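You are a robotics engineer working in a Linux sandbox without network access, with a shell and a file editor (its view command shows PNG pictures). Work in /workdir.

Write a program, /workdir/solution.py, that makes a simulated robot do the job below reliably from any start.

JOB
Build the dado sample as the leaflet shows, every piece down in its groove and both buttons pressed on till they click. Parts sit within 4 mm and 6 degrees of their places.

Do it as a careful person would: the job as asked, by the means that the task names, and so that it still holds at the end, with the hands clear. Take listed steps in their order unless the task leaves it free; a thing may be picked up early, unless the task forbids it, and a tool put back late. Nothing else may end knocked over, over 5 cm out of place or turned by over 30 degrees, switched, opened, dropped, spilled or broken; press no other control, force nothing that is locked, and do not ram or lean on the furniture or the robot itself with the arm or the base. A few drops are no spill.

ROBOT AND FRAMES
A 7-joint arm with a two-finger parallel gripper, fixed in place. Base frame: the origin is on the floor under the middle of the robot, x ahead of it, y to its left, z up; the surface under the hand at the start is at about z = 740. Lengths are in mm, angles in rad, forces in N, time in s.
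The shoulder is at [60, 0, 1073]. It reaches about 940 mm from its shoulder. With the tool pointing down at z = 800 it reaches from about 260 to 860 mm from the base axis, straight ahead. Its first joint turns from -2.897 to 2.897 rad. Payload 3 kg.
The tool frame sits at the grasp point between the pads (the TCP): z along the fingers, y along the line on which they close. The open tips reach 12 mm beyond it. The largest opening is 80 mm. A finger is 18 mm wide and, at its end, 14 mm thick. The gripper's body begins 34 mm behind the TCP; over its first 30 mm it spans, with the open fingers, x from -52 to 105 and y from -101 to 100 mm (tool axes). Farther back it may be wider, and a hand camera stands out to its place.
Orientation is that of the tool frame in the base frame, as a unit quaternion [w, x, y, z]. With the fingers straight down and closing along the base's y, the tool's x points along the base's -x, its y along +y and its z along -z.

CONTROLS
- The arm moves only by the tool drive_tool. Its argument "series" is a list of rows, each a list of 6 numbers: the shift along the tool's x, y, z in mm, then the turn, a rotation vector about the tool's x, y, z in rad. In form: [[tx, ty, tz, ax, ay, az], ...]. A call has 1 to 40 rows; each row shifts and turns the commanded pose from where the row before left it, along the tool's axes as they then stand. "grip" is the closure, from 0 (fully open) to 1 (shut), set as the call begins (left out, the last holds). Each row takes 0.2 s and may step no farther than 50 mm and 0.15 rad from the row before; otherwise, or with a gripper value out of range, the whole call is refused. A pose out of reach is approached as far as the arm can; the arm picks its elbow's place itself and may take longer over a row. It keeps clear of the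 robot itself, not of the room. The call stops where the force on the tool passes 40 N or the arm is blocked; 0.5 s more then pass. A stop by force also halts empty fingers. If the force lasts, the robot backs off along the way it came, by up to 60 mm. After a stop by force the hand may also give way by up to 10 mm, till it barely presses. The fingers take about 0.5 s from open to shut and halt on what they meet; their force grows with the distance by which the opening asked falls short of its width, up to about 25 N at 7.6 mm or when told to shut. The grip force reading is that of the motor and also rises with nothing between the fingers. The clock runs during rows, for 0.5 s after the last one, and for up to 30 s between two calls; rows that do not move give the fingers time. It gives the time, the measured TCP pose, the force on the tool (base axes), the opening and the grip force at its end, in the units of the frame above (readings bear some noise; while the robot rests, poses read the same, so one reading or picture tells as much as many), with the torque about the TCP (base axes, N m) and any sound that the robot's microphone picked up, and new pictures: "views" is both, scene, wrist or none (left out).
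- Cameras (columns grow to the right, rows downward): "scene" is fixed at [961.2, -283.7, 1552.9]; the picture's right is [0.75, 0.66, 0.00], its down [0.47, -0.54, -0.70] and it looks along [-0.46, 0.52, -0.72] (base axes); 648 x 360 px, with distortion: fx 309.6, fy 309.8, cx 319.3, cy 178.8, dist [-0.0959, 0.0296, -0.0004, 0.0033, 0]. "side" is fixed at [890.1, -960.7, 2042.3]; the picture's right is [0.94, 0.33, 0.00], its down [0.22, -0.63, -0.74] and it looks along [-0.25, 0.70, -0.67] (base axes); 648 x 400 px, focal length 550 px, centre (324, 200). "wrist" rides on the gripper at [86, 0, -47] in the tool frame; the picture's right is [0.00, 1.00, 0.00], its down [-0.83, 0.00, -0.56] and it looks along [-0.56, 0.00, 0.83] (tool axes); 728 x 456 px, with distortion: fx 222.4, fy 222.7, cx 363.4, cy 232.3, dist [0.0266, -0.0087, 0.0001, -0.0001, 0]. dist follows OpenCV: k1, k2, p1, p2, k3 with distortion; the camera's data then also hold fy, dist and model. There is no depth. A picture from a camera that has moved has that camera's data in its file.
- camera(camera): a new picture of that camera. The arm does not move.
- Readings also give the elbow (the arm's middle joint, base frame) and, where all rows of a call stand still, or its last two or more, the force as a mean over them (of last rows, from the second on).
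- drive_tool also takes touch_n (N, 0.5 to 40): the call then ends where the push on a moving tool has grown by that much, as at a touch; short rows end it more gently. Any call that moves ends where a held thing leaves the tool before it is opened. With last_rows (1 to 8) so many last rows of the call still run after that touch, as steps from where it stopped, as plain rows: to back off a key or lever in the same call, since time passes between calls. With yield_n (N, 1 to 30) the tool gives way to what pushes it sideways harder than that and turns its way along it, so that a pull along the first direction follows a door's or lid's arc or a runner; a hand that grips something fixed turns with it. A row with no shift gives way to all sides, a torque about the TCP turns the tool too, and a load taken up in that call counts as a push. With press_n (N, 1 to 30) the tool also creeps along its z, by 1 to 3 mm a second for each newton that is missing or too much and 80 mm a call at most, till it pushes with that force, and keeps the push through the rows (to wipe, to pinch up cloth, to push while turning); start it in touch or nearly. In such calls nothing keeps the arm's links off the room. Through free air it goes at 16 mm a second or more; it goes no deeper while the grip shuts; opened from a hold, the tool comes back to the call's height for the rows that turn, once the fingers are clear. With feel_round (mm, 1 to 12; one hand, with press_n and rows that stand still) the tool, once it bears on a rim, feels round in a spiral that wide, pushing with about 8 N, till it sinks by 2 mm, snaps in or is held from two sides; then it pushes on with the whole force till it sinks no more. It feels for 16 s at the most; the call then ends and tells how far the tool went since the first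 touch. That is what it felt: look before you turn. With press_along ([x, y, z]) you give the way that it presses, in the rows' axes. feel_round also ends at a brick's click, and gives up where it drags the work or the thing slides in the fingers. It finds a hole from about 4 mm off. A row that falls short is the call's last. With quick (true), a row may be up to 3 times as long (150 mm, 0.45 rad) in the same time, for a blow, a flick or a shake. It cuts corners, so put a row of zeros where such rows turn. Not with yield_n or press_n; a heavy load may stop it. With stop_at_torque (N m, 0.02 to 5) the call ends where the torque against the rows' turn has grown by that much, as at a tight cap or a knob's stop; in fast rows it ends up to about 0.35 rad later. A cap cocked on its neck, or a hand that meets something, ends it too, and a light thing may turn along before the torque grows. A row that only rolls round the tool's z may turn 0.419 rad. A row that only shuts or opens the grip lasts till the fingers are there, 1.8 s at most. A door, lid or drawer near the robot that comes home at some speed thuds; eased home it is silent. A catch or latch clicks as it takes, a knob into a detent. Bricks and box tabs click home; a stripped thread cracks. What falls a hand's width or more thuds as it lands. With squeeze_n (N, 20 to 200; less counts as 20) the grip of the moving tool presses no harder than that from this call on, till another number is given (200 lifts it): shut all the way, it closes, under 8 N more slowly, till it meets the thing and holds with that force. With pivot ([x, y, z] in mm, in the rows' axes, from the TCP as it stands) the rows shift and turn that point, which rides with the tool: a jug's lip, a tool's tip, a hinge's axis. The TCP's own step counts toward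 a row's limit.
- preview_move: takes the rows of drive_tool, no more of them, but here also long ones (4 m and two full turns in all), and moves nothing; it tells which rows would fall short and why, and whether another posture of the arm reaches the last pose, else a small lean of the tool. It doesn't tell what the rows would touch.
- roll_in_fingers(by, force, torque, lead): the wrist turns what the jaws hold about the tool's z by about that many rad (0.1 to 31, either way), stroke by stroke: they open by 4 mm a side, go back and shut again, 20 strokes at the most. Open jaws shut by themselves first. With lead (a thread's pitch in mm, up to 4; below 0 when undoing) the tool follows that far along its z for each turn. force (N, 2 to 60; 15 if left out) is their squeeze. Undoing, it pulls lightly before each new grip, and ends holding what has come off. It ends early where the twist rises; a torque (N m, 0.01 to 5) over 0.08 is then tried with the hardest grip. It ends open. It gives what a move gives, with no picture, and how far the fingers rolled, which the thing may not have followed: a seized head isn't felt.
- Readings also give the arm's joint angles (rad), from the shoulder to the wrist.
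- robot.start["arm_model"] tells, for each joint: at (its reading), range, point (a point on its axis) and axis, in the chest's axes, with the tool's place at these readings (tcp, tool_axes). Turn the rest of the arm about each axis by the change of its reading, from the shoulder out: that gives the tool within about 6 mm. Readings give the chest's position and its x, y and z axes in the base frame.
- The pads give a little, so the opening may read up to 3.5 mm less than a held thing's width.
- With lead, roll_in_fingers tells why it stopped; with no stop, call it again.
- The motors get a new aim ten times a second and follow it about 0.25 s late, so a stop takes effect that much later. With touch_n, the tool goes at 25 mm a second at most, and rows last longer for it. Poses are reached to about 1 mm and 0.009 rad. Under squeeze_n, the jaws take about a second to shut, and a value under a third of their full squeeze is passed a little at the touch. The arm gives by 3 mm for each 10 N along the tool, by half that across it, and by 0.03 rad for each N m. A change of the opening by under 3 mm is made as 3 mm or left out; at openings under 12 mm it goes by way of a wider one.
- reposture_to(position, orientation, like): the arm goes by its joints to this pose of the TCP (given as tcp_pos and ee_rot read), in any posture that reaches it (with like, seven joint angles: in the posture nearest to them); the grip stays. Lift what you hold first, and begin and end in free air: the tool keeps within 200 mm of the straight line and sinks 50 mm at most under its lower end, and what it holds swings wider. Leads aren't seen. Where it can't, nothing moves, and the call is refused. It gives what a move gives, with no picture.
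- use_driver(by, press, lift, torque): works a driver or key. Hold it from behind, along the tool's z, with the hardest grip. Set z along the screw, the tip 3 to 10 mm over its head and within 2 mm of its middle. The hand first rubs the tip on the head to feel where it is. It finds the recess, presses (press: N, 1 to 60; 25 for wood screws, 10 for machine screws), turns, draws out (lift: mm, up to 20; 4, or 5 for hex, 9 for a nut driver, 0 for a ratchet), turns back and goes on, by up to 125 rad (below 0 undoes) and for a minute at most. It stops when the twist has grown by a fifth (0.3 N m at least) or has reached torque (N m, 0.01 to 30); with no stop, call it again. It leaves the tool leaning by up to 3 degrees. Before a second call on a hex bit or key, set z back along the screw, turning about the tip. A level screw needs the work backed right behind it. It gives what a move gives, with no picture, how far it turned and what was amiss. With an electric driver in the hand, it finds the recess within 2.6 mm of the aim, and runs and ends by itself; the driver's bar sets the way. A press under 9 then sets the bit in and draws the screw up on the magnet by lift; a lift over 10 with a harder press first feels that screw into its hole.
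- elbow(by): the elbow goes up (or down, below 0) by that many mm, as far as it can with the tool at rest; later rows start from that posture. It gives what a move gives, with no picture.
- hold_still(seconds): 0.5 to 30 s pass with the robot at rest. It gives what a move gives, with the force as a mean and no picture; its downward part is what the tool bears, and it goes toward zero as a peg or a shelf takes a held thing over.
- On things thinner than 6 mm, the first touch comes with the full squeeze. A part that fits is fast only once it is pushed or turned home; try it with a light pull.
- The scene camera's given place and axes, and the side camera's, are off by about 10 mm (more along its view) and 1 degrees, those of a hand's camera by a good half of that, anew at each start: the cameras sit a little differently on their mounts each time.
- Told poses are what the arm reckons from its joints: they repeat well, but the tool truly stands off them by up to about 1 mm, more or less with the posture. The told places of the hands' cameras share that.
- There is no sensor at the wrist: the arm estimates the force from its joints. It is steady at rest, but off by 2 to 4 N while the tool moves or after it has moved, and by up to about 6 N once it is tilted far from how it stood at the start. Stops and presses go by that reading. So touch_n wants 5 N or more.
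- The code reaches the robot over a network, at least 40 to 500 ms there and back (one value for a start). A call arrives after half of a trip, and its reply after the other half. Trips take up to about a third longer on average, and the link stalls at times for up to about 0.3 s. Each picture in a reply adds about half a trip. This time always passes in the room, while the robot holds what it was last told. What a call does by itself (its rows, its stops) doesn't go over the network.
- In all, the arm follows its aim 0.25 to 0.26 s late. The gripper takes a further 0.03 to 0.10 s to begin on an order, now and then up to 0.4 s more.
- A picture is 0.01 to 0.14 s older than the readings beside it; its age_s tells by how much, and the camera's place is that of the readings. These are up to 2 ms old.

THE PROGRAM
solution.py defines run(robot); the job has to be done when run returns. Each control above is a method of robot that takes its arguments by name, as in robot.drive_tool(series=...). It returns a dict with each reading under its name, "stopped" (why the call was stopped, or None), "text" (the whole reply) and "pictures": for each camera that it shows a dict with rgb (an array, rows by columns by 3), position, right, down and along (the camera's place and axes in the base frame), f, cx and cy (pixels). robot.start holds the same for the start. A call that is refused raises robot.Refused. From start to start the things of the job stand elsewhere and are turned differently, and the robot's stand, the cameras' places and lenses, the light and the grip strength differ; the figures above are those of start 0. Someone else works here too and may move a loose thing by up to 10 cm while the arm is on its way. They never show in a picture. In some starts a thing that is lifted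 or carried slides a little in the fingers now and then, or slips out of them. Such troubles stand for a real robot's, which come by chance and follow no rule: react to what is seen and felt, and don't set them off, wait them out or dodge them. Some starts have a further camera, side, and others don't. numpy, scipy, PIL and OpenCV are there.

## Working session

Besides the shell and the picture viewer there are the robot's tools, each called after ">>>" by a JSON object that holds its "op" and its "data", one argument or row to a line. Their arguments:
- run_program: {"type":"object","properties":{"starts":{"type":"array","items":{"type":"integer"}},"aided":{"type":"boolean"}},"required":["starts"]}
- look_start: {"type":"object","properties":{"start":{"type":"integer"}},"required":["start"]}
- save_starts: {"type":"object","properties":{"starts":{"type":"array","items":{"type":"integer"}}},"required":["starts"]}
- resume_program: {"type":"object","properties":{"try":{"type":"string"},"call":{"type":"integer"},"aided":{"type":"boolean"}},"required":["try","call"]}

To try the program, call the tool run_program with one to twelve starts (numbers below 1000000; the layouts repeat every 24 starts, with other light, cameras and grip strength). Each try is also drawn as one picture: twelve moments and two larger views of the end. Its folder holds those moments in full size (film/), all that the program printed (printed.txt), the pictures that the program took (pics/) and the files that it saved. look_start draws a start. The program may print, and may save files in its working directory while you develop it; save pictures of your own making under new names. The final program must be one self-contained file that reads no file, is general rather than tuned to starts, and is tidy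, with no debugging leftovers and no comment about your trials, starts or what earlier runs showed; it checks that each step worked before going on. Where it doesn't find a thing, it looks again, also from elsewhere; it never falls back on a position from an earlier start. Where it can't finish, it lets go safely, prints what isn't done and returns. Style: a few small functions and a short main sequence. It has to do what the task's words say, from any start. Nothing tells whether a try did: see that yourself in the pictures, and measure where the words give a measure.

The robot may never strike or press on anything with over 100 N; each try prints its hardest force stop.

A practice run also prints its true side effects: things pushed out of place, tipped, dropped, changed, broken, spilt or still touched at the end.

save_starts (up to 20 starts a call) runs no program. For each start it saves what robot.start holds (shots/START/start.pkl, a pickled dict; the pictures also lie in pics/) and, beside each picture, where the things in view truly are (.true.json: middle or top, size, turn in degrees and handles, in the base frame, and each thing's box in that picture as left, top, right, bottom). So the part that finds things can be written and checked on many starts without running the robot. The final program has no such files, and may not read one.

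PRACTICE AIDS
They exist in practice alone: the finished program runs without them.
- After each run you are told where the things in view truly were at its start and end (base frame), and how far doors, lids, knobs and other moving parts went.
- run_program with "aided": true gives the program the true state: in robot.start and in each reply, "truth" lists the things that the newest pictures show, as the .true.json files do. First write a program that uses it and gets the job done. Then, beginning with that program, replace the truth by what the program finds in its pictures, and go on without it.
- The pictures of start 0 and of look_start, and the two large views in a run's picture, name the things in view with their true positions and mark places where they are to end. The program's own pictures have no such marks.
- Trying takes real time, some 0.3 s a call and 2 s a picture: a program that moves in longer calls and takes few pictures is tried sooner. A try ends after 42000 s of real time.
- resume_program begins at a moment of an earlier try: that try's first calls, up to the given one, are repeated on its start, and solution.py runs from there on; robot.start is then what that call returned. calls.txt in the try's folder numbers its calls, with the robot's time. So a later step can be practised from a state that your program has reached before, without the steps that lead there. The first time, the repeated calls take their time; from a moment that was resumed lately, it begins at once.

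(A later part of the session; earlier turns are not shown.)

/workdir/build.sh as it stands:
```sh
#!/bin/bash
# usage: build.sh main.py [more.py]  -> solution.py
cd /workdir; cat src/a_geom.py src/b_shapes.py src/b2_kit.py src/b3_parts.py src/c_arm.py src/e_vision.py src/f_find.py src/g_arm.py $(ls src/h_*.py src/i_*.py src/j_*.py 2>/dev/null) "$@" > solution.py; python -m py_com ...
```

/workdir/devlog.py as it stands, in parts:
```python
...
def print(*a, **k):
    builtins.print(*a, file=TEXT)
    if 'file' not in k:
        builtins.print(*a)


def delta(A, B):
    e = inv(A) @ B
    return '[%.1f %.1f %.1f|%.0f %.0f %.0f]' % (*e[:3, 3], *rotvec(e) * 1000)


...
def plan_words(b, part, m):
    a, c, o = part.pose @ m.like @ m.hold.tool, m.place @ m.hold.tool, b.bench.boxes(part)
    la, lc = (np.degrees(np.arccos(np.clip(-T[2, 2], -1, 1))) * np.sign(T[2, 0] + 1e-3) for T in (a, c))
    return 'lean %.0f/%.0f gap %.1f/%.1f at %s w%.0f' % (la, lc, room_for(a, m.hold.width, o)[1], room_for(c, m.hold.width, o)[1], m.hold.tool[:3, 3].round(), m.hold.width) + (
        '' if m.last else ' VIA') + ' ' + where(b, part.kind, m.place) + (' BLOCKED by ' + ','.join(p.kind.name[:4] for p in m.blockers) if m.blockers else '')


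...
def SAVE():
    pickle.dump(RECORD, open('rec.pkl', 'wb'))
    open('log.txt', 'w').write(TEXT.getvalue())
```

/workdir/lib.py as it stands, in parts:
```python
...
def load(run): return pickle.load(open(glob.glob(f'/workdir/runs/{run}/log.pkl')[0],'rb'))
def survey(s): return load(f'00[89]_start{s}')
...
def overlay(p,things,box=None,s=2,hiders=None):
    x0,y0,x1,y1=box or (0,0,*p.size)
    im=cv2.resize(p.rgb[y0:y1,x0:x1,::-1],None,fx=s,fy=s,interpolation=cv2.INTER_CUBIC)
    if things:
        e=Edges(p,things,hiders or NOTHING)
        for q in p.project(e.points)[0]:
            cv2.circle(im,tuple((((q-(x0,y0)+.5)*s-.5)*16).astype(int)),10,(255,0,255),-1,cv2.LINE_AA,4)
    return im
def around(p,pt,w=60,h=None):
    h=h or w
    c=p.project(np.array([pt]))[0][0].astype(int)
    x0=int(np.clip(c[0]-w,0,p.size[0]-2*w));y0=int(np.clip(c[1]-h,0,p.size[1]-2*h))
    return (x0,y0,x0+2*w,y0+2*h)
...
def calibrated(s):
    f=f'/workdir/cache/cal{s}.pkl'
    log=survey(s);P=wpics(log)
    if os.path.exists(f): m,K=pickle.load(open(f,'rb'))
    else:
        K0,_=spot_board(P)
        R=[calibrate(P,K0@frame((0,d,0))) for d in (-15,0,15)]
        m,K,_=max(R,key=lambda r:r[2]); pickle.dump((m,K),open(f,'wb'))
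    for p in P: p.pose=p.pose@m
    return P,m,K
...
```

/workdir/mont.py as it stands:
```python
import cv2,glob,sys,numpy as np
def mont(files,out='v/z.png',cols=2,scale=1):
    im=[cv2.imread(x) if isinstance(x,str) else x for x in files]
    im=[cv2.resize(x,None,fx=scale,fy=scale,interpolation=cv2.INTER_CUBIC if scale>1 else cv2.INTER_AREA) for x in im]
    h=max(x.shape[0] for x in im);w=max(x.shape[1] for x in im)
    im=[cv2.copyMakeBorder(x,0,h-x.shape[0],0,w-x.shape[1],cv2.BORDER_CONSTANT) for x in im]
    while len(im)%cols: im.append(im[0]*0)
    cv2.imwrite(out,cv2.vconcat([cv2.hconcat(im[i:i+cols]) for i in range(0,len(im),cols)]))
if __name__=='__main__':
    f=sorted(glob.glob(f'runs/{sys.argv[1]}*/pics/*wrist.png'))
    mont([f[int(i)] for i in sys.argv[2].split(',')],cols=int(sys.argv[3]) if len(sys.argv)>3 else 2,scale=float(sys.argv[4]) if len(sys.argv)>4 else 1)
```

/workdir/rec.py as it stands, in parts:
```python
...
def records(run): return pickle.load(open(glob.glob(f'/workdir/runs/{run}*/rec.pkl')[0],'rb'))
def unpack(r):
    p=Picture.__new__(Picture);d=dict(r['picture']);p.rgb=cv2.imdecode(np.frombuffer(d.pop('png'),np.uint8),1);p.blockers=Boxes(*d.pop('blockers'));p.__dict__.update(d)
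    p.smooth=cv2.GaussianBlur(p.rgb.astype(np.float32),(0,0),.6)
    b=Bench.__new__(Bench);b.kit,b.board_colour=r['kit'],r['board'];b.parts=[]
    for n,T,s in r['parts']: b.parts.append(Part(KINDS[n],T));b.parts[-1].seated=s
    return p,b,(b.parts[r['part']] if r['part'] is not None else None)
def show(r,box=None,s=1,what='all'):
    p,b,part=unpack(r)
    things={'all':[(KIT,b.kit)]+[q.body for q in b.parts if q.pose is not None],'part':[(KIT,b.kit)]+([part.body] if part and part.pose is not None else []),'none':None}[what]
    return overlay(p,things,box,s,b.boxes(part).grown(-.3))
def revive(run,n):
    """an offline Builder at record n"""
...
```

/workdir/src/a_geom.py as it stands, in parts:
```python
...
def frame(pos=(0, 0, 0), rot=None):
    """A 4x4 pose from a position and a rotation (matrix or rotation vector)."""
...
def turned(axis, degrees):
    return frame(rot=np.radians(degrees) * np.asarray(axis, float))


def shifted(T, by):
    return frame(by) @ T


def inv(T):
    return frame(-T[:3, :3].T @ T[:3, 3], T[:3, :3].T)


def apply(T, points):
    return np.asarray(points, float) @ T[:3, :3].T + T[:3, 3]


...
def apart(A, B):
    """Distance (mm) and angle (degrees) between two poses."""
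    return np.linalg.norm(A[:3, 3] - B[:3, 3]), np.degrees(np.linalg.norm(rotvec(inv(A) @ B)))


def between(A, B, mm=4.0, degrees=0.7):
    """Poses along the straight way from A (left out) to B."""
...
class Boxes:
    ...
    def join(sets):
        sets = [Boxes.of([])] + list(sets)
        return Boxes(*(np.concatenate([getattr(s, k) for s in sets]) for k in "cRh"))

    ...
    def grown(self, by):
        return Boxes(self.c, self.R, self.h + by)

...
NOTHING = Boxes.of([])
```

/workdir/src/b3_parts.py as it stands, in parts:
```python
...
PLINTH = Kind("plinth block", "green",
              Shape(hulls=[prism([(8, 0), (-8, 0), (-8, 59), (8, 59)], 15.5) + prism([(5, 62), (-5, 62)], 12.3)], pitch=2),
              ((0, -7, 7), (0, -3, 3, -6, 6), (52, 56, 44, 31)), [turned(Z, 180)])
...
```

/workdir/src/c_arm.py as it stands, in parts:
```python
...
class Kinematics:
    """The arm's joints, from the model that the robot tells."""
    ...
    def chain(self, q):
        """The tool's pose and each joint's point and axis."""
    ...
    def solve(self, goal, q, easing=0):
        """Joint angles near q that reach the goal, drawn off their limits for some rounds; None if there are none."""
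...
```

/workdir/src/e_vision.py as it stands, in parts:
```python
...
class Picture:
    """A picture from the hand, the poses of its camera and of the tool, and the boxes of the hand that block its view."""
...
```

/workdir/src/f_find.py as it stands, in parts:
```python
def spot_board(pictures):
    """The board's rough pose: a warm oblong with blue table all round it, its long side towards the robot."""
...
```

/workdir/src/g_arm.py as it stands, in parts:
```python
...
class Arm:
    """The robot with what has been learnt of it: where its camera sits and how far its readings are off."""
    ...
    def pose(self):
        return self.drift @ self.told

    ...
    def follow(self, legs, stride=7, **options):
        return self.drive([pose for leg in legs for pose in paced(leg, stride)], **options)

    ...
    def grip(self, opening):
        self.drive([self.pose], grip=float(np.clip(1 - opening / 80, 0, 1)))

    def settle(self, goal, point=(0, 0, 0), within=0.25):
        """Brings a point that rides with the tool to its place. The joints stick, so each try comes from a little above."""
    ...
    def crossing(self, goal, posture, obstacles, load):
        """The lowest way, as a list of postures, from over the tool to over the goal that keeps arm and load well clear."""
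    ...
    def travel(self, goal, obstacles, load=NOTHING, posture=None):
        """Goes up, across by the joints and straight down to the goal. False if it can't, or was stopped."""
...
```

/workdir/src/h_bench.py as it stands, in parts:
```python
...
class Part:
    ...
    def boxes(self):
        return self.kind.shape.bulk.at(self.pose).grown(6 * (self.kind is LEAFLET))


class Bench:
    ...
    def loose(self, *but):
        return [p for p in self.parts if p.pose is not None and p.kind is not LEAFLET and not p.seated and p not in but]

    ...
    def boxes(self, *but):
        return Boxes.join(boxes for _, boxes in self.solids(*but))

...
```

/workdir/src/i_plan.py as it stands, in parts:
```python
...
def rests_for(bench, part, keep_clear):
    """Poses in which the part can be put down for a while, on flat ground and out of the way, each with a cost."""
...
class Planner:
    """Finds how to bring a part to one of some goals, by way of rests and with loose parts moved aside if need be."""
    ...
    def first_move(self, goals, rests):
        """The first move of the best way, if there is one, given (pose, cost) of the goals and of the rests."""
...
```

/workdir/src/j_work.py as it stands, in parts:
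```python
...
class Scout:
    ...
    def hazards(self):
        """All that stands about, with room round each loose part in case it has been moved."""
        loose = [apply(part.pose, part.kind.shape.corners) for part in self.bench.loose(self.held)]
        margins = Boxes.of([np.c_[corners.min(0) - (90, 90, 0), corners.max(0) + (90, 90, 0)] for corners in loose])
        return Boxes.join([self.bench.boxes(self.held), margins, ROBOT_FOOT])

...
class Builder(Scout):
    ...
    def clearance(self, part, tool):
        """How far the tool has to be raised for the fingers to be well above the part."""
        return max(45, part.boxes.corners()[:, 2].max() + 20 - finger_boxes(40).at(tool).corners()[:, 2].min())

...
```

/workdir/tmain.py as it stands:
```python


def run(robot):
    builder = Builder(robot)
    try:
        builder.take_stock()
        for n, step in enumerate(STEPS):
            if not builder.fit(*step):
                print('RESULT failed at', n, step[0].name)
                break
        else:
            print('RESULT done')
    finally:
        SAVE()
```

```bash
cd /workdir; for s in 2 3; do echo == $s; grep -v stock runs/017_start$s/log.txt | cut -c1-170 | head -22; done; echo == 4;  grep -v stock runs/017_start4/log.txt | cut -c1-170 | head -24
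```

```text
== 2
  44   53    kit  7 0.34 [-1.2 7.4 -7.0|-1 4 4] [1.9 3.4 -0.5|1 -1 -0]
 120   53 #6 survey 
 140   91 #7 locate shoe  2.8 @(-0,-136,10) tilt 0 yaw -0 moved 0.3
 141   91    plan shoe  lean 0/-0 gap 1.2/1.5 at [-0.  0. 18.] w14 @(-0,-33,34) tilt 0 yaw 0
 147   98 #8 hover shoe  0.38 0.06 [0.2 0.0 0.0|0 0 1]
Trying again: the shoe moulding has been moved
 154  108 #9 locate shoe  2.8 @(-1,-136,10) tilt 0 yaw -0 moved 0.8
 154  108    plan shoe  lean 0/-0 gap 1.1/1.5 at [-0.  0. 18.] w14 @(-0,-33,34) tilt 0 yaw 0
 160  115 #10 hover shoe  0.42 0.32 [1.1 1.1 18.0|10 -3125 164]
Trying again: there is no way to take the shoe moulding
 167  125 #11 locate shoe  2.8 @(-1,-136,10) tilt 0 yaw -0 moved 1.4
 167  125    plan shoe  lean 0/-0 gap 1.1/1.5 at [-0.  0. 18.] w14 @(-0,-33,34) tilt 0 yaw 0
 173  132 #12 hover shoe  0.39 0.07 [-0.1 0.1 -0.0|0 -0 0]
Trying again: the shoe moulding has been moved
 179  141 #13 locate shoe  2.8 @(-1,-136,10) tilt 0 yaw -0 moved 0.2
 180  141    plan shoe  lean 0/-0 gap 1.1/1.5 at [-0.  0. 18.] w14 @(-0,-33,34) tilt 0 yaw 0
 185  148 #14 hover shoe  0.39 0.07 [0.2 0.1 -0.0|0 0 2]
Trying again: the shoe moulding has been moved
 193  158 #15 locate shoe  2.8 @(-1,-135,10) tilt 0 yaw -0 moved 0.1
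 193  158    plan shoe  lean 0/-0 gap 1.0/1.5 at [-0.  0. 18.] w14 @(-0,-33,34) tilt 0 yaw 0
 198  165 #16 hover shoe  0.39 0.07 [-0.0 0.1 -0.0|0 0 1]
Trying again: the shoe moulding has been moved
== 3
  49   64    kit  7 0.33 [-0.6 1.1 -3.4|2 4 -12] [1.6 3.0 -0.9|1 -0 -0]
 130   64 #6 survey 
 151  103 #7 locate shoe  3.0 @(-1,-136,10) tilt 0 yaw -0 moved 0.6
 151  103    plan shoe  lean 0/0 gap 0.9/1.5 at [-0.  0. 18.] w14 @(0,-33,34) tilt 0 yaw -0
 157  111 #8 hover shoe  0.55 0.35 [0.1 -0.0 0.0|-0 0 1]
 162  121    down shoe  [0.5 -0.6 0.2|-3 5 -1] None 19.0
 165  122    grip shoe  [0.5 -0.6 -0.1|-3 5 -1] 13.1 30.8
 175  130 #9 held shoe  0.32/0.40 [-0.0 0.2 2.1|-0 4 -0]
Trying again: the shoe moulding has slid
 192  143 #10 held shoe  0.40/0.40 [0.0 0.0 -0.1|0 -3 -1]
 197  147    floor shoe  [0.8 -0.4 1.4|3 2 2] [1.1 1.6] True [-0.8, -1.9, 0.5]
 205  157 #11 locate shoe  2.2 @(412,-118,9) tilt 180 yaw 90 moved 1.9
Trying again: there is no way to take the shoe moulding
 211  166 #12 locate shoe  2.3 @(412,-119,9) tilt 180 yaw 90 moved 0.3
Trying again: there is no way to take the shoe moulding
 217  175 #13 locate shoe  2.3 @(412,-119,9) tilt 180 yaw 90 moved 0.2
Trying again: there is no way to take the shoe moulding
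 224  184 #14 locate shoe  2.3 @(412,-119,9) tilt 180 yaw 90 moved 0.2
Trying again: there is no way to take the shoe moulding
RESULT failed at 0 shoe moulding
== 4
  42   56    kit  7 0.33 [-1.2 5.6 8.0|3 3 5] [0.9 4.9 -1.6|1 0 1]
 132   56 #6 survey 
 153   93 #7 locate shoe  2.5 @(-23,-136,10) tilt 0 yaw -0 moved 22.3
 153   93    plan shoe  lean 0/0 gap 1.9/1.5 at [-0.  0. 18.] w14 @(0,-33,34) tilt 0 yaw -0
 158   99 #8 hover shoe  0.41 0.43 [3.1 -0.5 0.0|0 0 2]
 162  106    down shoe  [0.5 -0.3 0.6|2 1 2] None 19.0
 164  107    grip shoe  [0.5 -0.3 0.6|2 1 2] 13.0 30.7
 174  115 #9 held shoe  0.45/0.45 [-0.0 0.2 0.7|-1 -3 2]
 177  117 #10 held shoe  0.51/0.51 [0.0 0.0 0.2|-0 1 -0]
 188  125 #11 held shoe  0.43/0.43 [-0.0 0.1 -0.2|0 9 -1]
 188  125    peck shoe  5 (0, 0, 0) [-0.1 0.0 6.9|-3 2 1] -> [0.2 0.0 2.3|-3 -14 -2] [0.4 4.2] False
 202  134 #12 held shoe  0.45/0.45 [0.0 0.0 -0.3|0 11 1]
 202  134    peck shoe  5 (0.0, 0.5, 0) [-0.0 0.3 7.1|-0 0 -3] -> [-0.5 0.2 2.2|-2 -18 -1] [-0.3  4.6] False
 220  149 #13 held shoe  0.44/0.44 [0.0 0.0 -0.1|0 8 -1]
 220  149    peck shoe  5 (0.0, -0.5, 0) [0.4 -1.1 7.0|-1 -3 1] -> [-0.1 -0.2 1.7|-2 -17 -0] [-0.6  4. ] False
 233  158 #14 held shoe  0.46/0.46 [0.0 0.0 -0.1|0 7 -1]
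 233  158    peck shoe  5 (0.7, 0.0, 0) [0.6 -0.2 7.0|-1 1 -0] -> [0.8 0.1 2.5|-1 -13 -1] [0.7 4.2] False
 243  167 #15 held shoe  0.44/0.44 [0.0 0.0 -0.0|0 7 0]
 243  167    peck shoe  5 (-0.7, 0.0, 0) [-0.8 0.3 7.1|5 -2 -1] -> [-0.2 0.5 2.1|4 -15 -1] [0.  4.2] False
 252  173 #16 held shoe  0.48/0.48 [0.0 -0.0 -0.0|0 4 0]
 252  173    peck shoe  5 (0.0, 1.0, 0) [0.1 1.2 6.6|-5 2 1] -> [-0.1 1.3 4.1|-4 -0 1] [4.1 4.2] True
 258  176 #17 held shoe  0.45/0.45 [0.0 0.0 -0.1|0 5 -2]
 258  176    peck shoe  5 (0.0, -1.0, 0) [-0.0 -1.0 6.7|-4 -0 1] -> [0.4 -0.5 1.8|-4 -15 0] [-0.2  3.7] False
 277  190 #18 held shoe  0.40/0.40 [0.0 0.0 -0.2|0 8 -1]
```

```bash
cd /workdir; grep -v 'stock\|held\|down\|grip' runs/017_start0/log.txt | cut -c1-170 | sed -n '3,60p'
```

```text
 141   91 #7 locate shoe  3.0 @(-1,-136,10) tilt 0 yaw -0 moved 0.9
 141   91    plan shoe  lean 0/0 gap 1.0/1.5 at [-0.  0. 18.] w14 @(0,-33,35) tilt 0 yaw 0
 147   98 #8 hover shoe  0.57 0.48 [0.4 -0.2 0.1|-0 0 2]
Trying again: the shoe moulding has slid
 183  131    floor shoe  [-0.0 -0.2 -0.7|1 1 1] [-0.9 -0.5] True [-0.8, -1.1, 1.2]
 193  144 #11 locate shoe  3.4 @(-476,-128,-1) tilt 0 yaw -90 moved 2.3
 193  144    plan shoe  lean 0/0 gap 7.8/1.5 at [-0.  0. 18.] w14 @(0,-33,35) tilt 0 yaw 0
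 200  155 #12 hover shoe  0.57 0.61 [-0.2 -0.1 0.0|-0 -0 1]
 234  186    peck shoe  5 (0, 0, 0) [-0.2 -0.0 7.0|-4 1 -3] -> [-0.2 0.2 0.7|-3 -1 -2] [0.6 0.8] False
 238  188    floor shoe  [-0.2 0.2 0.5|-3 -1 -2] [0.4 0.6] True [-0.9, 0.6, 1.4]
 241  190 #16 after shoe  0.57 [-0.2 -0.2 0.4|-2 -1 -1]
 246  198 #17 locate skirt 3.8 @(-1,-92,24) tilt 0 yaw -0 moved 0.6
 246  198    plan skirt lean 0/0 gap 6.2/2.0 at [-0.  0. 38.] w12 @(0,-16,44) tilt 0 yaw 0
 252  204 #18 hover skirt 0.60 0.37 [0.2 0.1 -0.0|-0 0 1]
 283  229    peck skirt 10 (0, 0, 0) [0.0 0.0 12.1|2 -5 -2] -> [-0.5 0.3 5.8|2 -7 -2] [4.8 6.8] False
 287  231    floor skirt [-0.6 0.5 1.0|2 -7 -2] [0. 2.] True [-2.7, -0.2, 1.2]
 291  234 #22 after skirt 0.37 [-0.8 0.4 0.8|2 -2 -4]
 298  242 #23 locate post 2.3 @(-342,59,89) tilt 0 yaw -74 moved 4.7
 298  242    plan post lean 0/0 gap 12.0/12.0 at [  0.   0. 147.] w36 @(-156,-0,97) tilt 0 yaw 0
 304  249 #24 hover post 0.29 0.16 [-0.0 0.3 178.0|3141 -34 0]
Trying again: the post has been moved
 313  260 #25 locate post 2.4 @(-339,58,89) tilt 0 yaw 95 moved 3.6
 313  260    plan post lean 0/0 gap 12.0/12.0 at [  0.   0. 147.] w36 @(-156,-0,97) tilt 0 yaw 0
 320  269 #26 hover post 0.51 0.28 [-0.1 -0.1 0.1|-0 -0 -5]
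 382  314    peck post 22 (0, 0, 0) [0.2 0.1 23.9|-5 1 2] -> [-0.5 1.5 18.3|5 5 2] [18.2 18.4] False
 387  317    floor post [-0.7 2.2 1.2|10 5 2] [1.  1.4] True [-0.4, -0.2, 0.0]
 391  319 #30 after post 0.60 [-0.3 0.9 1.0|7 3 1]
 398  330 #31 locate post 2.9 @(219,82,76) tilt 0 yaw -13 moved 2.3
 399  330    plan post lean 0/-0 gap 12.0/12.0 at [  0.  -0. 147.] w36 @(156,0,97) tilt 0 yaw 0
 402  334 #32 hover post 0.53 0.54 [-0.2 -0.4 2.1|5 5 5]
 437  362    peck post 22 (0, 0, 0) [-0.1 -0.2 24.0|3 -3 -2] -> [0.8 0.1 18.9|1 -13 -3] [18.7 19. ] False
 444  365    floor post [0.5 1.1 1.4|6 -7 -1] [1.2 1.5] True [2.0, 0.2, 0.8]
 448  368 #36 after post 0.59 [-0.2 0.2 0.6|-2 -3 -2]
 455  377 #37 locate plint 3.5 @(-338,-186,31) tilt 0 yaw 175 moved 0.3
 475  377    plan plint lean 30/30 gap 10.8/12.0 at [-2.  0. 59.] w16 VIA @(-492,-214,20) tilt 0 yaw -150 BLOCKED by bead,bead
 487  399 #38 locate beadb 2.0 @(-265,-198,60) tilt 0 yaw 1 moved 2.1
 488  399    plan beadb lean 0/-0 gap 12.0/12.0 at [  0.  -0. 115.] w40 @(396,-246,61) tilt 0 yaw 0
 492  406 #39 hover beadb 0.56 0.60 [-0.4 -0.3 1.0|-0 6 -13]
 517  432    floor beadb [0.5 0.4 1.8|-3 1 -4] [1.7 1.8] True [-0.5, 0.0, 1.2]
 529  443 #41 locate plint 3.5 @(-338,-186,31) tilt 0 yaw 175 moved 0.1
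 546  443    plan plint lean -45/-45 gap 12.0/-15.2 at [ 0. -5. 58.] w31 @(-156,-27,49) tilt 0 yaw 0 BLOCKED by bead
 557  464 #42 locate beadb 2.2 @(-265,-79,61) tilt 0 yaw 1 moved 0.9
 557  464    plan beadb lean 0/0 gap 12.0/12.0 at [  0.  -0. 115.] w40 @(-452,-46,50) tilt 0 yaw 90
 561  469 #43 hover beadb 0.57 0.55 [0.1 0.1 -0.0|0 -0 -17]
 578  492    floor beadb [0.2 0.3 -0.3|2 0 2] [-0.3 -0.3] True [-0.9, -0.4, 1.4]
 584  500 #45 locate plint 3.6 @(-338,-186,31) tilt 0 yaw 175 moved 0.1
 600  500    plan plint lean -45/-45 gap 12.0/4.2 at [ 0. -5. 58.] w31 @(-156,-27,49) tilt 0 yaw 0
Trying again: there is no way for the arm
 616  535 #46 locate plint 3.4 @(-338,-186,31) tilt 0 yaw 175 moved 0.2
 631  535    plan plint lean -45/-45 gap 12.0/4.2 at [ 0. -5. 58.] w31 @(-156,-27,49) tilt 0 yaw 0
Trying again: there is no way for the arm
 647  570 #47 locate plint 3.4 @(-338,-186,31) tilt 0 yaw 175 moved 0.1
 663  570    plan plint lean -45/-45 gap 12.0/4.2 at [ 0. -5. 58.] w31 @(-156,-27,49) tilt 0 yaw 0
Trying again: there is no way for the arm
 679  605 #48 locate plint 3.5 @(-338,-186,31) tilt 0 yaw 175 moved 0.1
 694  605    plan plint lean -45/-45 gap 12.0/4.2 at [ 0. -5. 58.] w31 @(-156,-27,49) tilt 0 yaw 0
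Trying again: there is no way for the arm
 711  640 #49 locate plint 3.5 @(-338,-186,31) tilt 0 yaw 175 moved 0.1
```

```bash
cd /workdir; export OMP_NUM_THREADS=1; cat > sh.py <<'EOF'
from rec import *
# sh.py run:idx[:what] ...   optional env S (scale), W (half window round the part)
ims=[]
for a in sys.argv[1:]:
    run,i,*w=a.split(':');r=records(run)[int(i)];p,b,part=unpack(r);W=int(os.environ.get('W',0))
    box=around(p,part.middle,W) if W else None
    if w and w[0]=='all': im=show(r,box,float(os.environ.get('S',1)),'all')
    else: im=overlay(p,None if w else [part.body],box,float(os.environ.get('S',1)),b.boxes(part).grown(-.3))
    cv2.putText(im,a,(4,14),0,.5,(0,255,255));ims.append(im)
mont(ims,cols=int(os.environ.get('C',2)))
EOF
python sh.py 017_start2:8 017_start4:7 017_start3:9 017_start3:11 017_start0:23 017_start0:24
```

```text
(no output)
```

View /workdir/v/z.png

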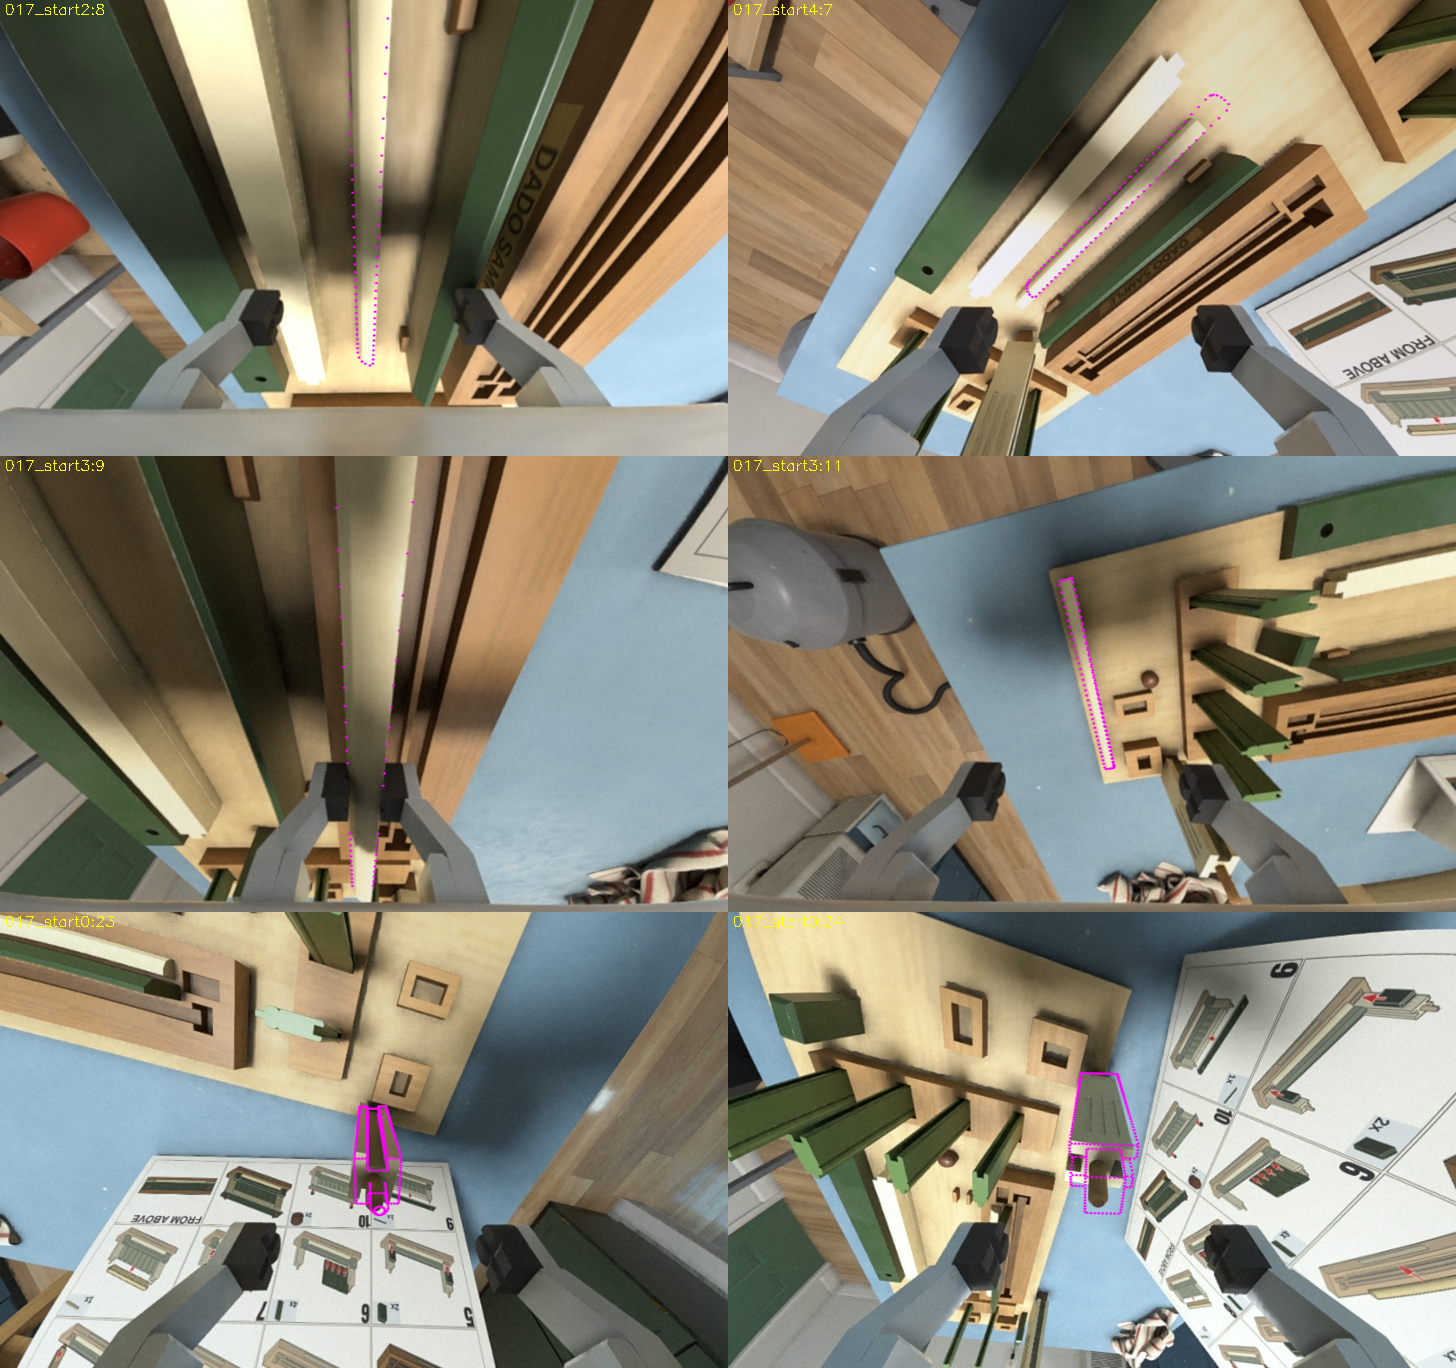

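```bash
cd /workdir; export OMP_NUM_THREADS=1; cat > t1.py <<'EOF'
from rec import *
B,part,p=revive('017_start0',45);b=B.bench;J=B.arm.joints
home=b.kit@frame((-156,-27,18))
m=Planner(J,b,part,b.loose(part)).first_move([(home@l,0) for l in PLINTH.alike],rests_for(b,part,NOTHING))
print(plan_words(B,part,m),np.array(m.postures))
tool=part.pose@m.like@m.hold.tool;g=shifted(tool,B.clearance(part,tool)*Z)
q=J.solve(g,m.postures[0]);print(q,B.arm.reply['joint angles'])
for h in range(0,500,80): print(h,J.solve(shifted(g,h*Z),q))
w=B.arm.crossing(g,q,B.hazards(),NOTHING);print(w if w is None else (w[[0,-1]],J.chain(w[-1])[0][:3,3],g[:3,3]))
EOF
python t1.py; tail -16 runs/017_start0/calls.txt | tr '\n' ';'
```

```text
lean -45/-45 gap 12.0/4.2 at [ 0. -5. 58.] w31 @(-156,-27,49) tilt 0 yaw 0 [[ 2.66  1.07 -0.99  2.27  2.57  0.09 -1.17]
 [ 1.91  0.85 -0.92  2.12  2.54  0.36 -1.85]]
[ 2.69  0.92 -1.05  2.31  2.48  0.03 -1.19] [1.279, 0.11, -0.01, 2.325, 0.024, 0.869, 0.093]
0 [ 2.69  0.92 -1.05  2.31  2.48  0.03 -1.19]
80 [ 2.74  0.63 -1.15  2.34  2.32 -0.15 -1.24]
160 [ 2.79  0.3  -1.21  2.3   2.17 -0.42 -1.33]
240 None
320 None
400 None
480 None
(array([[ 1.28, -0.06, -0.01,  2.21,  0.02,  1.15,  0.1 ],
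       [ 2.82,  0.22, -1.23,  2.28,  2.16, -0.5 , -1.37]]), array([ 205.05,  471.99, 1033.61]), array([205.05, 471.99, 853.61]))
366 630.4 s drive_tool;367 631.9 s drive_tool;368 632.8 s drive_tool;369 633.9 s drive_tool;370 635.7 s reposture_to;371 637.4 s reposture_to;372 639.2 s reposture_to;373 640.4 s drive_tool;374 640.6 s camera;375 657.7 s drive_tool;376 659.5 s reposture_to;377 661.9 s reposture_to;378 663.6 s reposture_to;379 664.9 s drive_tool;380 665.7 s drive_tool;381 667.2 s drive_tool;
```

```bash
cd /workdir; export OMP_NUM_THREADS=1; cat > t1.py <<'EOF'
from lib import *
seen={}
for s in range(24):
    m,K=pickle.load(open(f'cache/cal{s}.pkl','rb'));J=Kinematics(survey(s)[0]);key=tuple((apply(inv(K),J.points[1])[:2]/10).round().astype(int)*10)
    if key in seen: seen[key].append(s);continue
    seen[key]=[s];row=[]
    for x in (-156,156):
        for lean,y in ((35,-36.5),(45,-32)):
            T=K@frame((x,y,72))@turned(X,lean)@frame(rot=np.c_[-Y,-X,-Z])
            w=apply(T,(0,0,-207))-J.points[1]
            q=np.array([np.arctan2(w[1],w[0]),.3,0,2.2,0,-.4,0]);lo=J.low.copy();J.low[5]=-2
            r=J.solve(T,q,10);J.low=lo
            row.append('None' if r is None else '%5.2f %5.2f %5.2f'%(r[2],r[4],r[5]))
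    print(s,[int(k) for k in key],' | '.join(row))
print(list(seen.values()))
EOF
python t1.py
```

```text
0 [-110, -630] -0.03  0.16 -0.39 | -0.03  0.13 -0.65 |  0.46 -0.88 -0.13 |  0.22 -0.88 -0.45
1 [-60, -630] -0.07  0.34 -0.37 | -0.06  0.27 -0.63 |  0.29 -0.76 -0.24 |  0.14 -0.67 -0.52
4 [-160, -730]  0.00 -0.01 -0.19 |  0.00 -0.01 -0.44 |  0.61 -0.67  0.14 |  0.62 -0.88 -0.06
5 [-110, -730] -0.06  0.18 -0.19 | -0.03  0.15 -0.44 |  0.51 -0.65  0.04 |  0.43 -0.84 -0.19
7 [90, -680] -0.45  0.73 -0.07 | -0.27  0.83 -0.36 |  0.06 -0.24 -0.28 |  0.04 -0.19 -0.54
8 [-260, -730]  0.15 -0.39 -0.16 |  0.07 -0.34 -0.42 |  0.73 -0.60  0.33 |  0.89 -0.86  0.20
9 [-190, -680]  0.03 -0.14 -0.29 |  0.02 -0.11 -0.55 |  0.69 -0.78  0.13 |  0.70 -1.01 -0.05
10 [40, -630] -0.24  0.70 -0.26 | -0.13  0.61 -0.54 |  0.09 -0.40 -0.35 |  0.07 -0.32 -0.61
11 [-160, -630]  0.00 -0.01 -0.39 |  0.00 -0.01 -0.66 |  0.62 -0.91 -0.01 |  0.40 -1.15 -0.31
12 [-210, -680]  0.05 -0.19 -0.29 |  0.03 -0.15 -0.55 |  0.71 -0.77  0.16 |  0.83 -1.22  0.07
14 [-210, -630]  0.04 -0.18 -0.38 |  0.03 -0.14 -0.65 |  0.74 -0.90  0.11 |  0.79 -1.29 -0.01
15 [-60, -730] -0.14  0.36 -0.16 | -0.07  0.32 -0.42 |  0.40 -0.60 -0.03 |  0.27 -0.71 -0.30
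17 [-150, -710] -0.01  0.02 -0.23 | -0.00  0.02 -0.48 |  0.60 -0.70  0.09 |  0.57 -0.93 -0.12
19 [-60, -680] -0.10  0.38 -0.27 | -0.06  0.30 -0.53 |  0.35 -0.68 -0.14 |  0.18 -0.68 -0.42
21 [-160, -680]  0.00 -0.01 -0.29 |  0.00 -0.01 -0.55 |  0.62 -0.78  0.06 |  0.56 -1.02 -0.16
23 [-110, -680] -0.04  0.18 -0.29 | -0.03  0.14 -0.54 |  0.50 -0.76 -0.04 |  0.32 -0.89 -0.32
[[0, 6], [1, 2, 3, 16], [4], [5], [7], [8], [9], [10, 20], [11, 13], [12, 22], [14], [15, 18], [17], [19], [21], [23]]
```

```bash
cd /workdir; export OMP_NUM_THREADS=1; cp tmain.py tmain_full.py; python - <<'EOF'
import pickle
open('/workdir/known.py','w').write('KITS='+repr([pickle.load(open(f'/workdir/cache/cal{s}.pkl','rb'))[1].round(5).tolist() for s in (0,10,11,7)])+'\n')
EOF
cat > tx.py <<'EOF'
def run(robot):
    np.set_printoptions(precision=2)
    arm=Arm(robot);J=arm.joints
    P=[Picture(d,arm.pose,80) for d in robot.start['pictures'].values()]
    K0,_=spot_board(P);K=min(map(np.array,KITS),key=lambda K:apart(K,K0)[0]+5*apart(K,K0)[1]);K[:3,:3]=Rotation.from_matrix(K[:3,:3]).as_matrix()
    arm.grip(30)
    for x in (-130,130):
        T=K@frame((x,-36.5,72))@turned(X,35)@frame(rot=np.c_[-Y,-X,-Z])
        V=K@frame((x,-36.5,272))@frame(rot=np.c_[-Y,-X,-Z])
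        arm.travel(V,NOTHING)
        for h in (200,150,100,50,15,0,50,150):
            g=shifted(T,h*Z);t=arm.reply['t'];ok=arm.follow([between(arm.pose,g)])
            print(x,h,ok,'%.1f'%(arm.reply['t']-t),delta(g,arm.pose),np.array(arm.reply['joint angles']),arm.reply['stopped'],file=1)
            if h==15:
                t=arm.reply['t'];arm.settle(g,(0,0,0));print('settle %.1f'%(arm.reply['t']-t),delta(g,arm.pose),np.array(arm.reply['joint angles']),file=1)
        arm.follow([between(arm.pose,V)])
    SAVE()
EOF
./build.sh devlog.py known.py tx.py
```

```text
(no output)
```

>>> {"op": "run_program", "data": {
  "starts": [0,11]
}}

```text
start 0: the program ran to its end; ended at 43 s after 28 calls; force stops 0; side effects: none; picture: runs/018_start0/film.png
truly, at the start (base frame, mm): beadboard middle [251.0, 414.0, 813.0], turned -45.0 degrees; beadboard middle [294.0, 456.0, 813.0], turned -45.0 degrees; beadboard middle [336.0, 498.0, 813.0], turned -45.0 degrees; beadboard middle [378.0, 541.0, 813.0], turned -45.0 degrees; fluted post middle [381.0, 647.0, 841.0], turned 50.0 degrees; plinth block middle [209.0, 475.0, 783.0], turned 130.0 degrees; beadboard middle [626.0, 39.0, 813.0], turned -45.0 degrees; beadboard middle [668.0, 81.0, 813.0], turned -45.0 degrees; beadboard middle [711.0, 124.0, 813.0], turned -45.0 degrees; beadboard middle [753.0, 166.0, 813.0], turned -45.0 degrees; fluted post middle [792.0, 270.0, 829.0], turned 122.0 degrees; plinth block middle [845.0, 173.0, 783.0], turned 131.0 degrees; skirting board middle [515.0, 303.0, 776.0], turned -45.0 degrees; shoe moulding middle [484.0, 271.0, 761.0], turned -45.0 degrees; grooved top rail middle [450.0, 237.0, 766.0], turned -45.0 degrees; chair rail middle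 [408.0, 196.0, 761.0], turned -45.0 degrees
truly, at the end (base frame, mm): beadboard middle [251.0, 414.0, 813.0], turned -45.0 degrees; beadboard middle [294.0, 456.0, 813.0], turned -45.0 degrees; beadboard middle [336.0, 498.0, 813.0], turned -45.0 degrees; beadboard middle [378.0, 541.0, 813.0], turned -45.0 degrees; fluted post middle [381.0, 647.0, 841.0], turned 50.0 degrees; plinth block middle [209.0, 475.0, 783.0], turned 130.0 degrees; beadboard middle [626.0, 39.0, 813.0], turned -45.0 degrees; beadboard middle [668.0, 81.0, 813.0], turned -45.0 degrees; beadboard middle [711.0, 124.0, 813.0], turned -45.0 degrees; beadboard middle [753.0, 166.0, 813.0], turned -45.0 degrees; fluted post middle [792.0, 270.0, 829.0], turned 122.0 degrees; plinth block middle [845.0, 173.0, 783.0], turned 131.0 degrees; skirting board middle [515.0, 303.0, 776.0], turned -45.0 degrees; shoe moulding middle [484.0, 271.0, 761.0], turned -45.0 degrees; grooved top rail middle [450.0, 237.0, 766.0], turned -45.0 degrees; chair rail middle [408.0, 196.0, 761.0], turned -45.0 degrees

start 11: the program ran to its end; ended at 46 s after 30 calls; force stops 0; side effects: none; picture: runs/018_start11/film.png
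truly, at the start (base frame, mm): beadboard middle [286.0, 378.0, 813.0], turned -45.0 degrees; beadboard middle [329.0, 421.0, 813.0], turned -45.0 degrees; beadboard middle [371.0, 463.0, 813.0], turned -45.0 degrees; beadboard middle [414.0, 505.0, 813.0], turned -45.0 degrees; fluted post middle [103.0, 581.0, 758.0], turned -43.0 degrees; plinth block middle [163.0, 422.0, 783.0], turned -139.0 degrees; beadboard middle [661.0, 3.0, 813.0], turned -45.0 degrees; beadboard middle [704.0, 46.0, 813.0], turned -45.0 degrees; beadboard middle [746.0, 88.0, 813.0], turned -45.0 degrees; beadboard middle [788.0, 131.0, 813.0], turned -45.0 degrees; fluted post middle [963.0, 51.0, 829.0], turned 7.0 degrees; plinth block middle [760.0, 324.0, 771.0], turned 81.0 degrees; skirting board middle [550.0, 267.0, 776.0], turned -45.0 degrees; shoe moulding middle [519.0, 236.0, 761.0], turned -45.0 degrees; grooved top rail middle [485.0, 202.0, 766.0], turned -45.0 degrees; chair rail middle [391.0, 186.0, 761.0], turned 131.0 degrees
truly, at the end (base frame, mm): beadboard middle [286.0, 378.0, 813.0], turned -45.0 degrees; beadboard middle [329.0, 421.0, 813.0], turned -45.0 degrees; beadboard middle [371.0, 463.0, 813.0], turned -45.0 degrees; beadboard middle [414.0, 505.0, 813.0], turned -45.0 degrees; fluted post middle [103.0, 581.0, 758.0], turned -43.0 degrees; plinth block middle [163.0, 422.0, 783.0], turned -139.0 degrees; beadboard middle [661.0, 3.0, 813.0], turned -45.0 degrees; beadboard middle [704.0, 46.0, 813.0], turned -45.0 degrees; beadboard middle [746.0, 88.0, 813.0], turned -45.0 degrees; beadboard middle [788.0, 131.0, 813.0], turned -45.0 degrees; fluted post middle [963.0, 51.0, 829.0], turned 7.0 degrees; plinth block middle [760.0, 324.0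, 771.0], turned 81.0 degrees; skirting board middle [550.0, 267.0, 776.0], turned -45.0 degrees; shoe moulding middle [519.0, 236.0, 761.0], turned -45.0 degrees; grooved top rail middle [485.0, 202.0, 766.0], turned -45.0 degrees; chair rail middle [391.0, 186.0, 761.0], turned 131.0 degrees
```

```bash
cd /workdir; cat runs/018_start0/log.txt runs/018_start11/log.txt
```

```text
-130 200 True 2.5 [0.1 -0.0 -0.3|1 -4 7] [ 0.82  0.03 -0.02  2.42 -0.14  0.08  0.16] None
-130 150 True 1.3 [-0.2 0.1 -0.2|2 5 -6] [ 0.86  0.14 -0.08  2.43 -0.26 -0.04  0.26] None
-130 100 True 1.2 [0.2 0.1 -0.1|-1 -2 5] [ 0.97  0.27 -0.2   2.43 -0.29 -0.18  0.31] None
-130 50 True 1.3 [0.4 -0.4 -0.1|0 -2 -7] [ 1.01  0.41 -0.24  2.41 -0.26 -0.3   0.3 ] None
-130 15 True 1.3 [-0.2 -0.0 0.7|-1 -2 5] [ 1.01  0.52 -0.23  2.38 -0.23 -0.37  0.31] None
settle 1.2 [-0.0 0.1 -0.4|-1 -2 5] [ 1.01  0.52 -0.23  2.38 -0.23 -0.37  0.31]
-130 0 True 1.1 [0.1 0.4 0.6|-0 6 -4] [ 1.01  0.56 -0.23  2.36 -0.23 -0.39  0.3 ] None
-130 50 True 1.3 [0.3 -0.1 -0.3|2 -4 -2] [ 1.01  0.41 -0.23  2.41 -0.24 -0.3   0.29] None
-130 150 True 1.6 [-0.2 -0.0 -0.2|-8 3 3] [ 0.81  0.14 -0.03  2.44 -0.24 -0.04  0.24] None
130 200 True 2.5 [0.6 -0.4 -0.3|6 4 -1] [ 0.29  0.15  0.14  2.19  0.69  0.28 -0.98] None
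130 150 True 1.2 [-0.6 0.3 0.2|2 2 4] [ 0.25  0.25  0.2   2.19  0.85  0.2  -1.14] None
130 100 True 1.3 [-0.1 0.4 -0.5|-4 0 -2] [ 0.17  0.36  0.31  2.16  1.02  0.11 -1.34] None
130 50 True 1.4 [0.0 -0.8 -0.5|0 -1 3] [ 0.06  0.51  0.45  2.1   1.17  0.   -1.55] None
130 15 True 1.3 [-0.5 0.6 0.9|-3 1 -5] [-0.06  0.64  0.6   2.04  1.26 -0.1  -1.73] None
settle 1.2 [0.1 -0.1 0.4|2 0 2] [-0.06  0.65  0.6   2.04  1.26 -0.1  -1.74]
130 0 True 1.1 [0.5 0.3 0.1|2 0 2] [-0.13  0.72  0.69  2.02  1.28 -0.17 -1.81] None
130 50 True 1.5 [0.2 -0.1 -0.5|-5 -3 -3] [ 0.04  0.51  0.47  2.1   1.18  0.01 -1.57] None
130 150 True 1.7 [-0.1 0.3 -0.4|7 -3 -0] [ 0.23  0.25  0.23  2.19  0.85  0.18 -1.15] None
-130 200 True 2.5 [-0.2 0.3 0.2|0 -0 -7] [ 0.7   0.03  0.06  2.42  0.17  0.08 -0.2 ] None
-130 150 True 1.3 [-0.2 0.3 0.5|-0 -8 4] [ 0.64  0.15  0.15  2.43  0.3  -0.06 -0.31] None
-130 100 True 1.2 [-0.1 -0.5 -0.4|1 6 3] [ 0.56  0.27  0.23  2.43  0.31 -0.16 -0.34] None
-130 50 True 1.3 [0.1 0.3 -0.1|-2 -3 -4] [ 0.5   0.42  0.28  2.41  0.27 -0.3  -0.34] None
-130 15 True 1.3 [-0.1 0.3 0.5|1 -3 1] [ 0.51  0.53  0.27  2.38  0.26 -0.37 -0.35] None
settle 3.8 [-0.2 0.3 -0.3|1 -3 1] [ 0.51  0.52  0.27  2.38  0.26 -0.37 -0.35]
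-130 0 True 1.0 [0.9 0.1 0.4|1 -1 2] [ 0.51  0.57  0.27  2.36  0.25 -0.4  -0.35] None
-130 50 True 1.3 [-0.8 -0.1 -0.1|1 -1 2] [ 0.52  0.42  0.27  2.4   0.28 -0.29 -0.34] None
-130 150 True 1.7 [-0.5 -0.4 -0.1|-6 9 -6] [ 0.62  0.14  0.16  2.43  0.29 -0.03 -0.31] None
130 200 True 2.5 [-0.2 -0.6 -0.2|-6 2 -2] [ 0.14  0.21  0.2   2.1   0.69  0.35 -1.06] None
130 150 True 1.2 [0.4 -0.4 0.1|2 -5 1] [ 0.11  0.3   0.26  2.11  0.8   0.25 -1.19] None
130 100 True 1.3 [-0.1 0.5 -0.2|2 -4 -1] [ 0.06  0.41  0.34  2.1   0.91  0.15 -1.33] None
130 50 True 1.3 [0.1 -0.0 -0.0|1 8 0] [ 0.01  0.54  0.41  2.06  0.98  0.07 -1.44] None
130 15 True 1.2 [0.0 -0.6 0.4|4 -4 1] [-0.1   0.66  0.53  2.02  1.04 -0.02 -1.58] None
settle 1.3 [-0.3 -0.2 -0.1|4 -4 1] [-0.09  0.66  0.53  2.02  1.03 -0.02 -1.57]
130 0 True 1.1 [0.1 0.3 -0.2|-7 1 -5] [-0.11  0.7   0.55  2.    1.03 -0.04 -1.6 ] None
130 50 True 1.2 [0.0 0.2 0.0|2 -4 -1] [-0.04  0.55  0.46  2.06  0.99  0.05 -1.46] None
130 150 True 1.7 [-0.1 0.3 0.4|3 7 3] [ 0.1   0.3   0.26  2.11  0.76  0.25 -1.15] None
```

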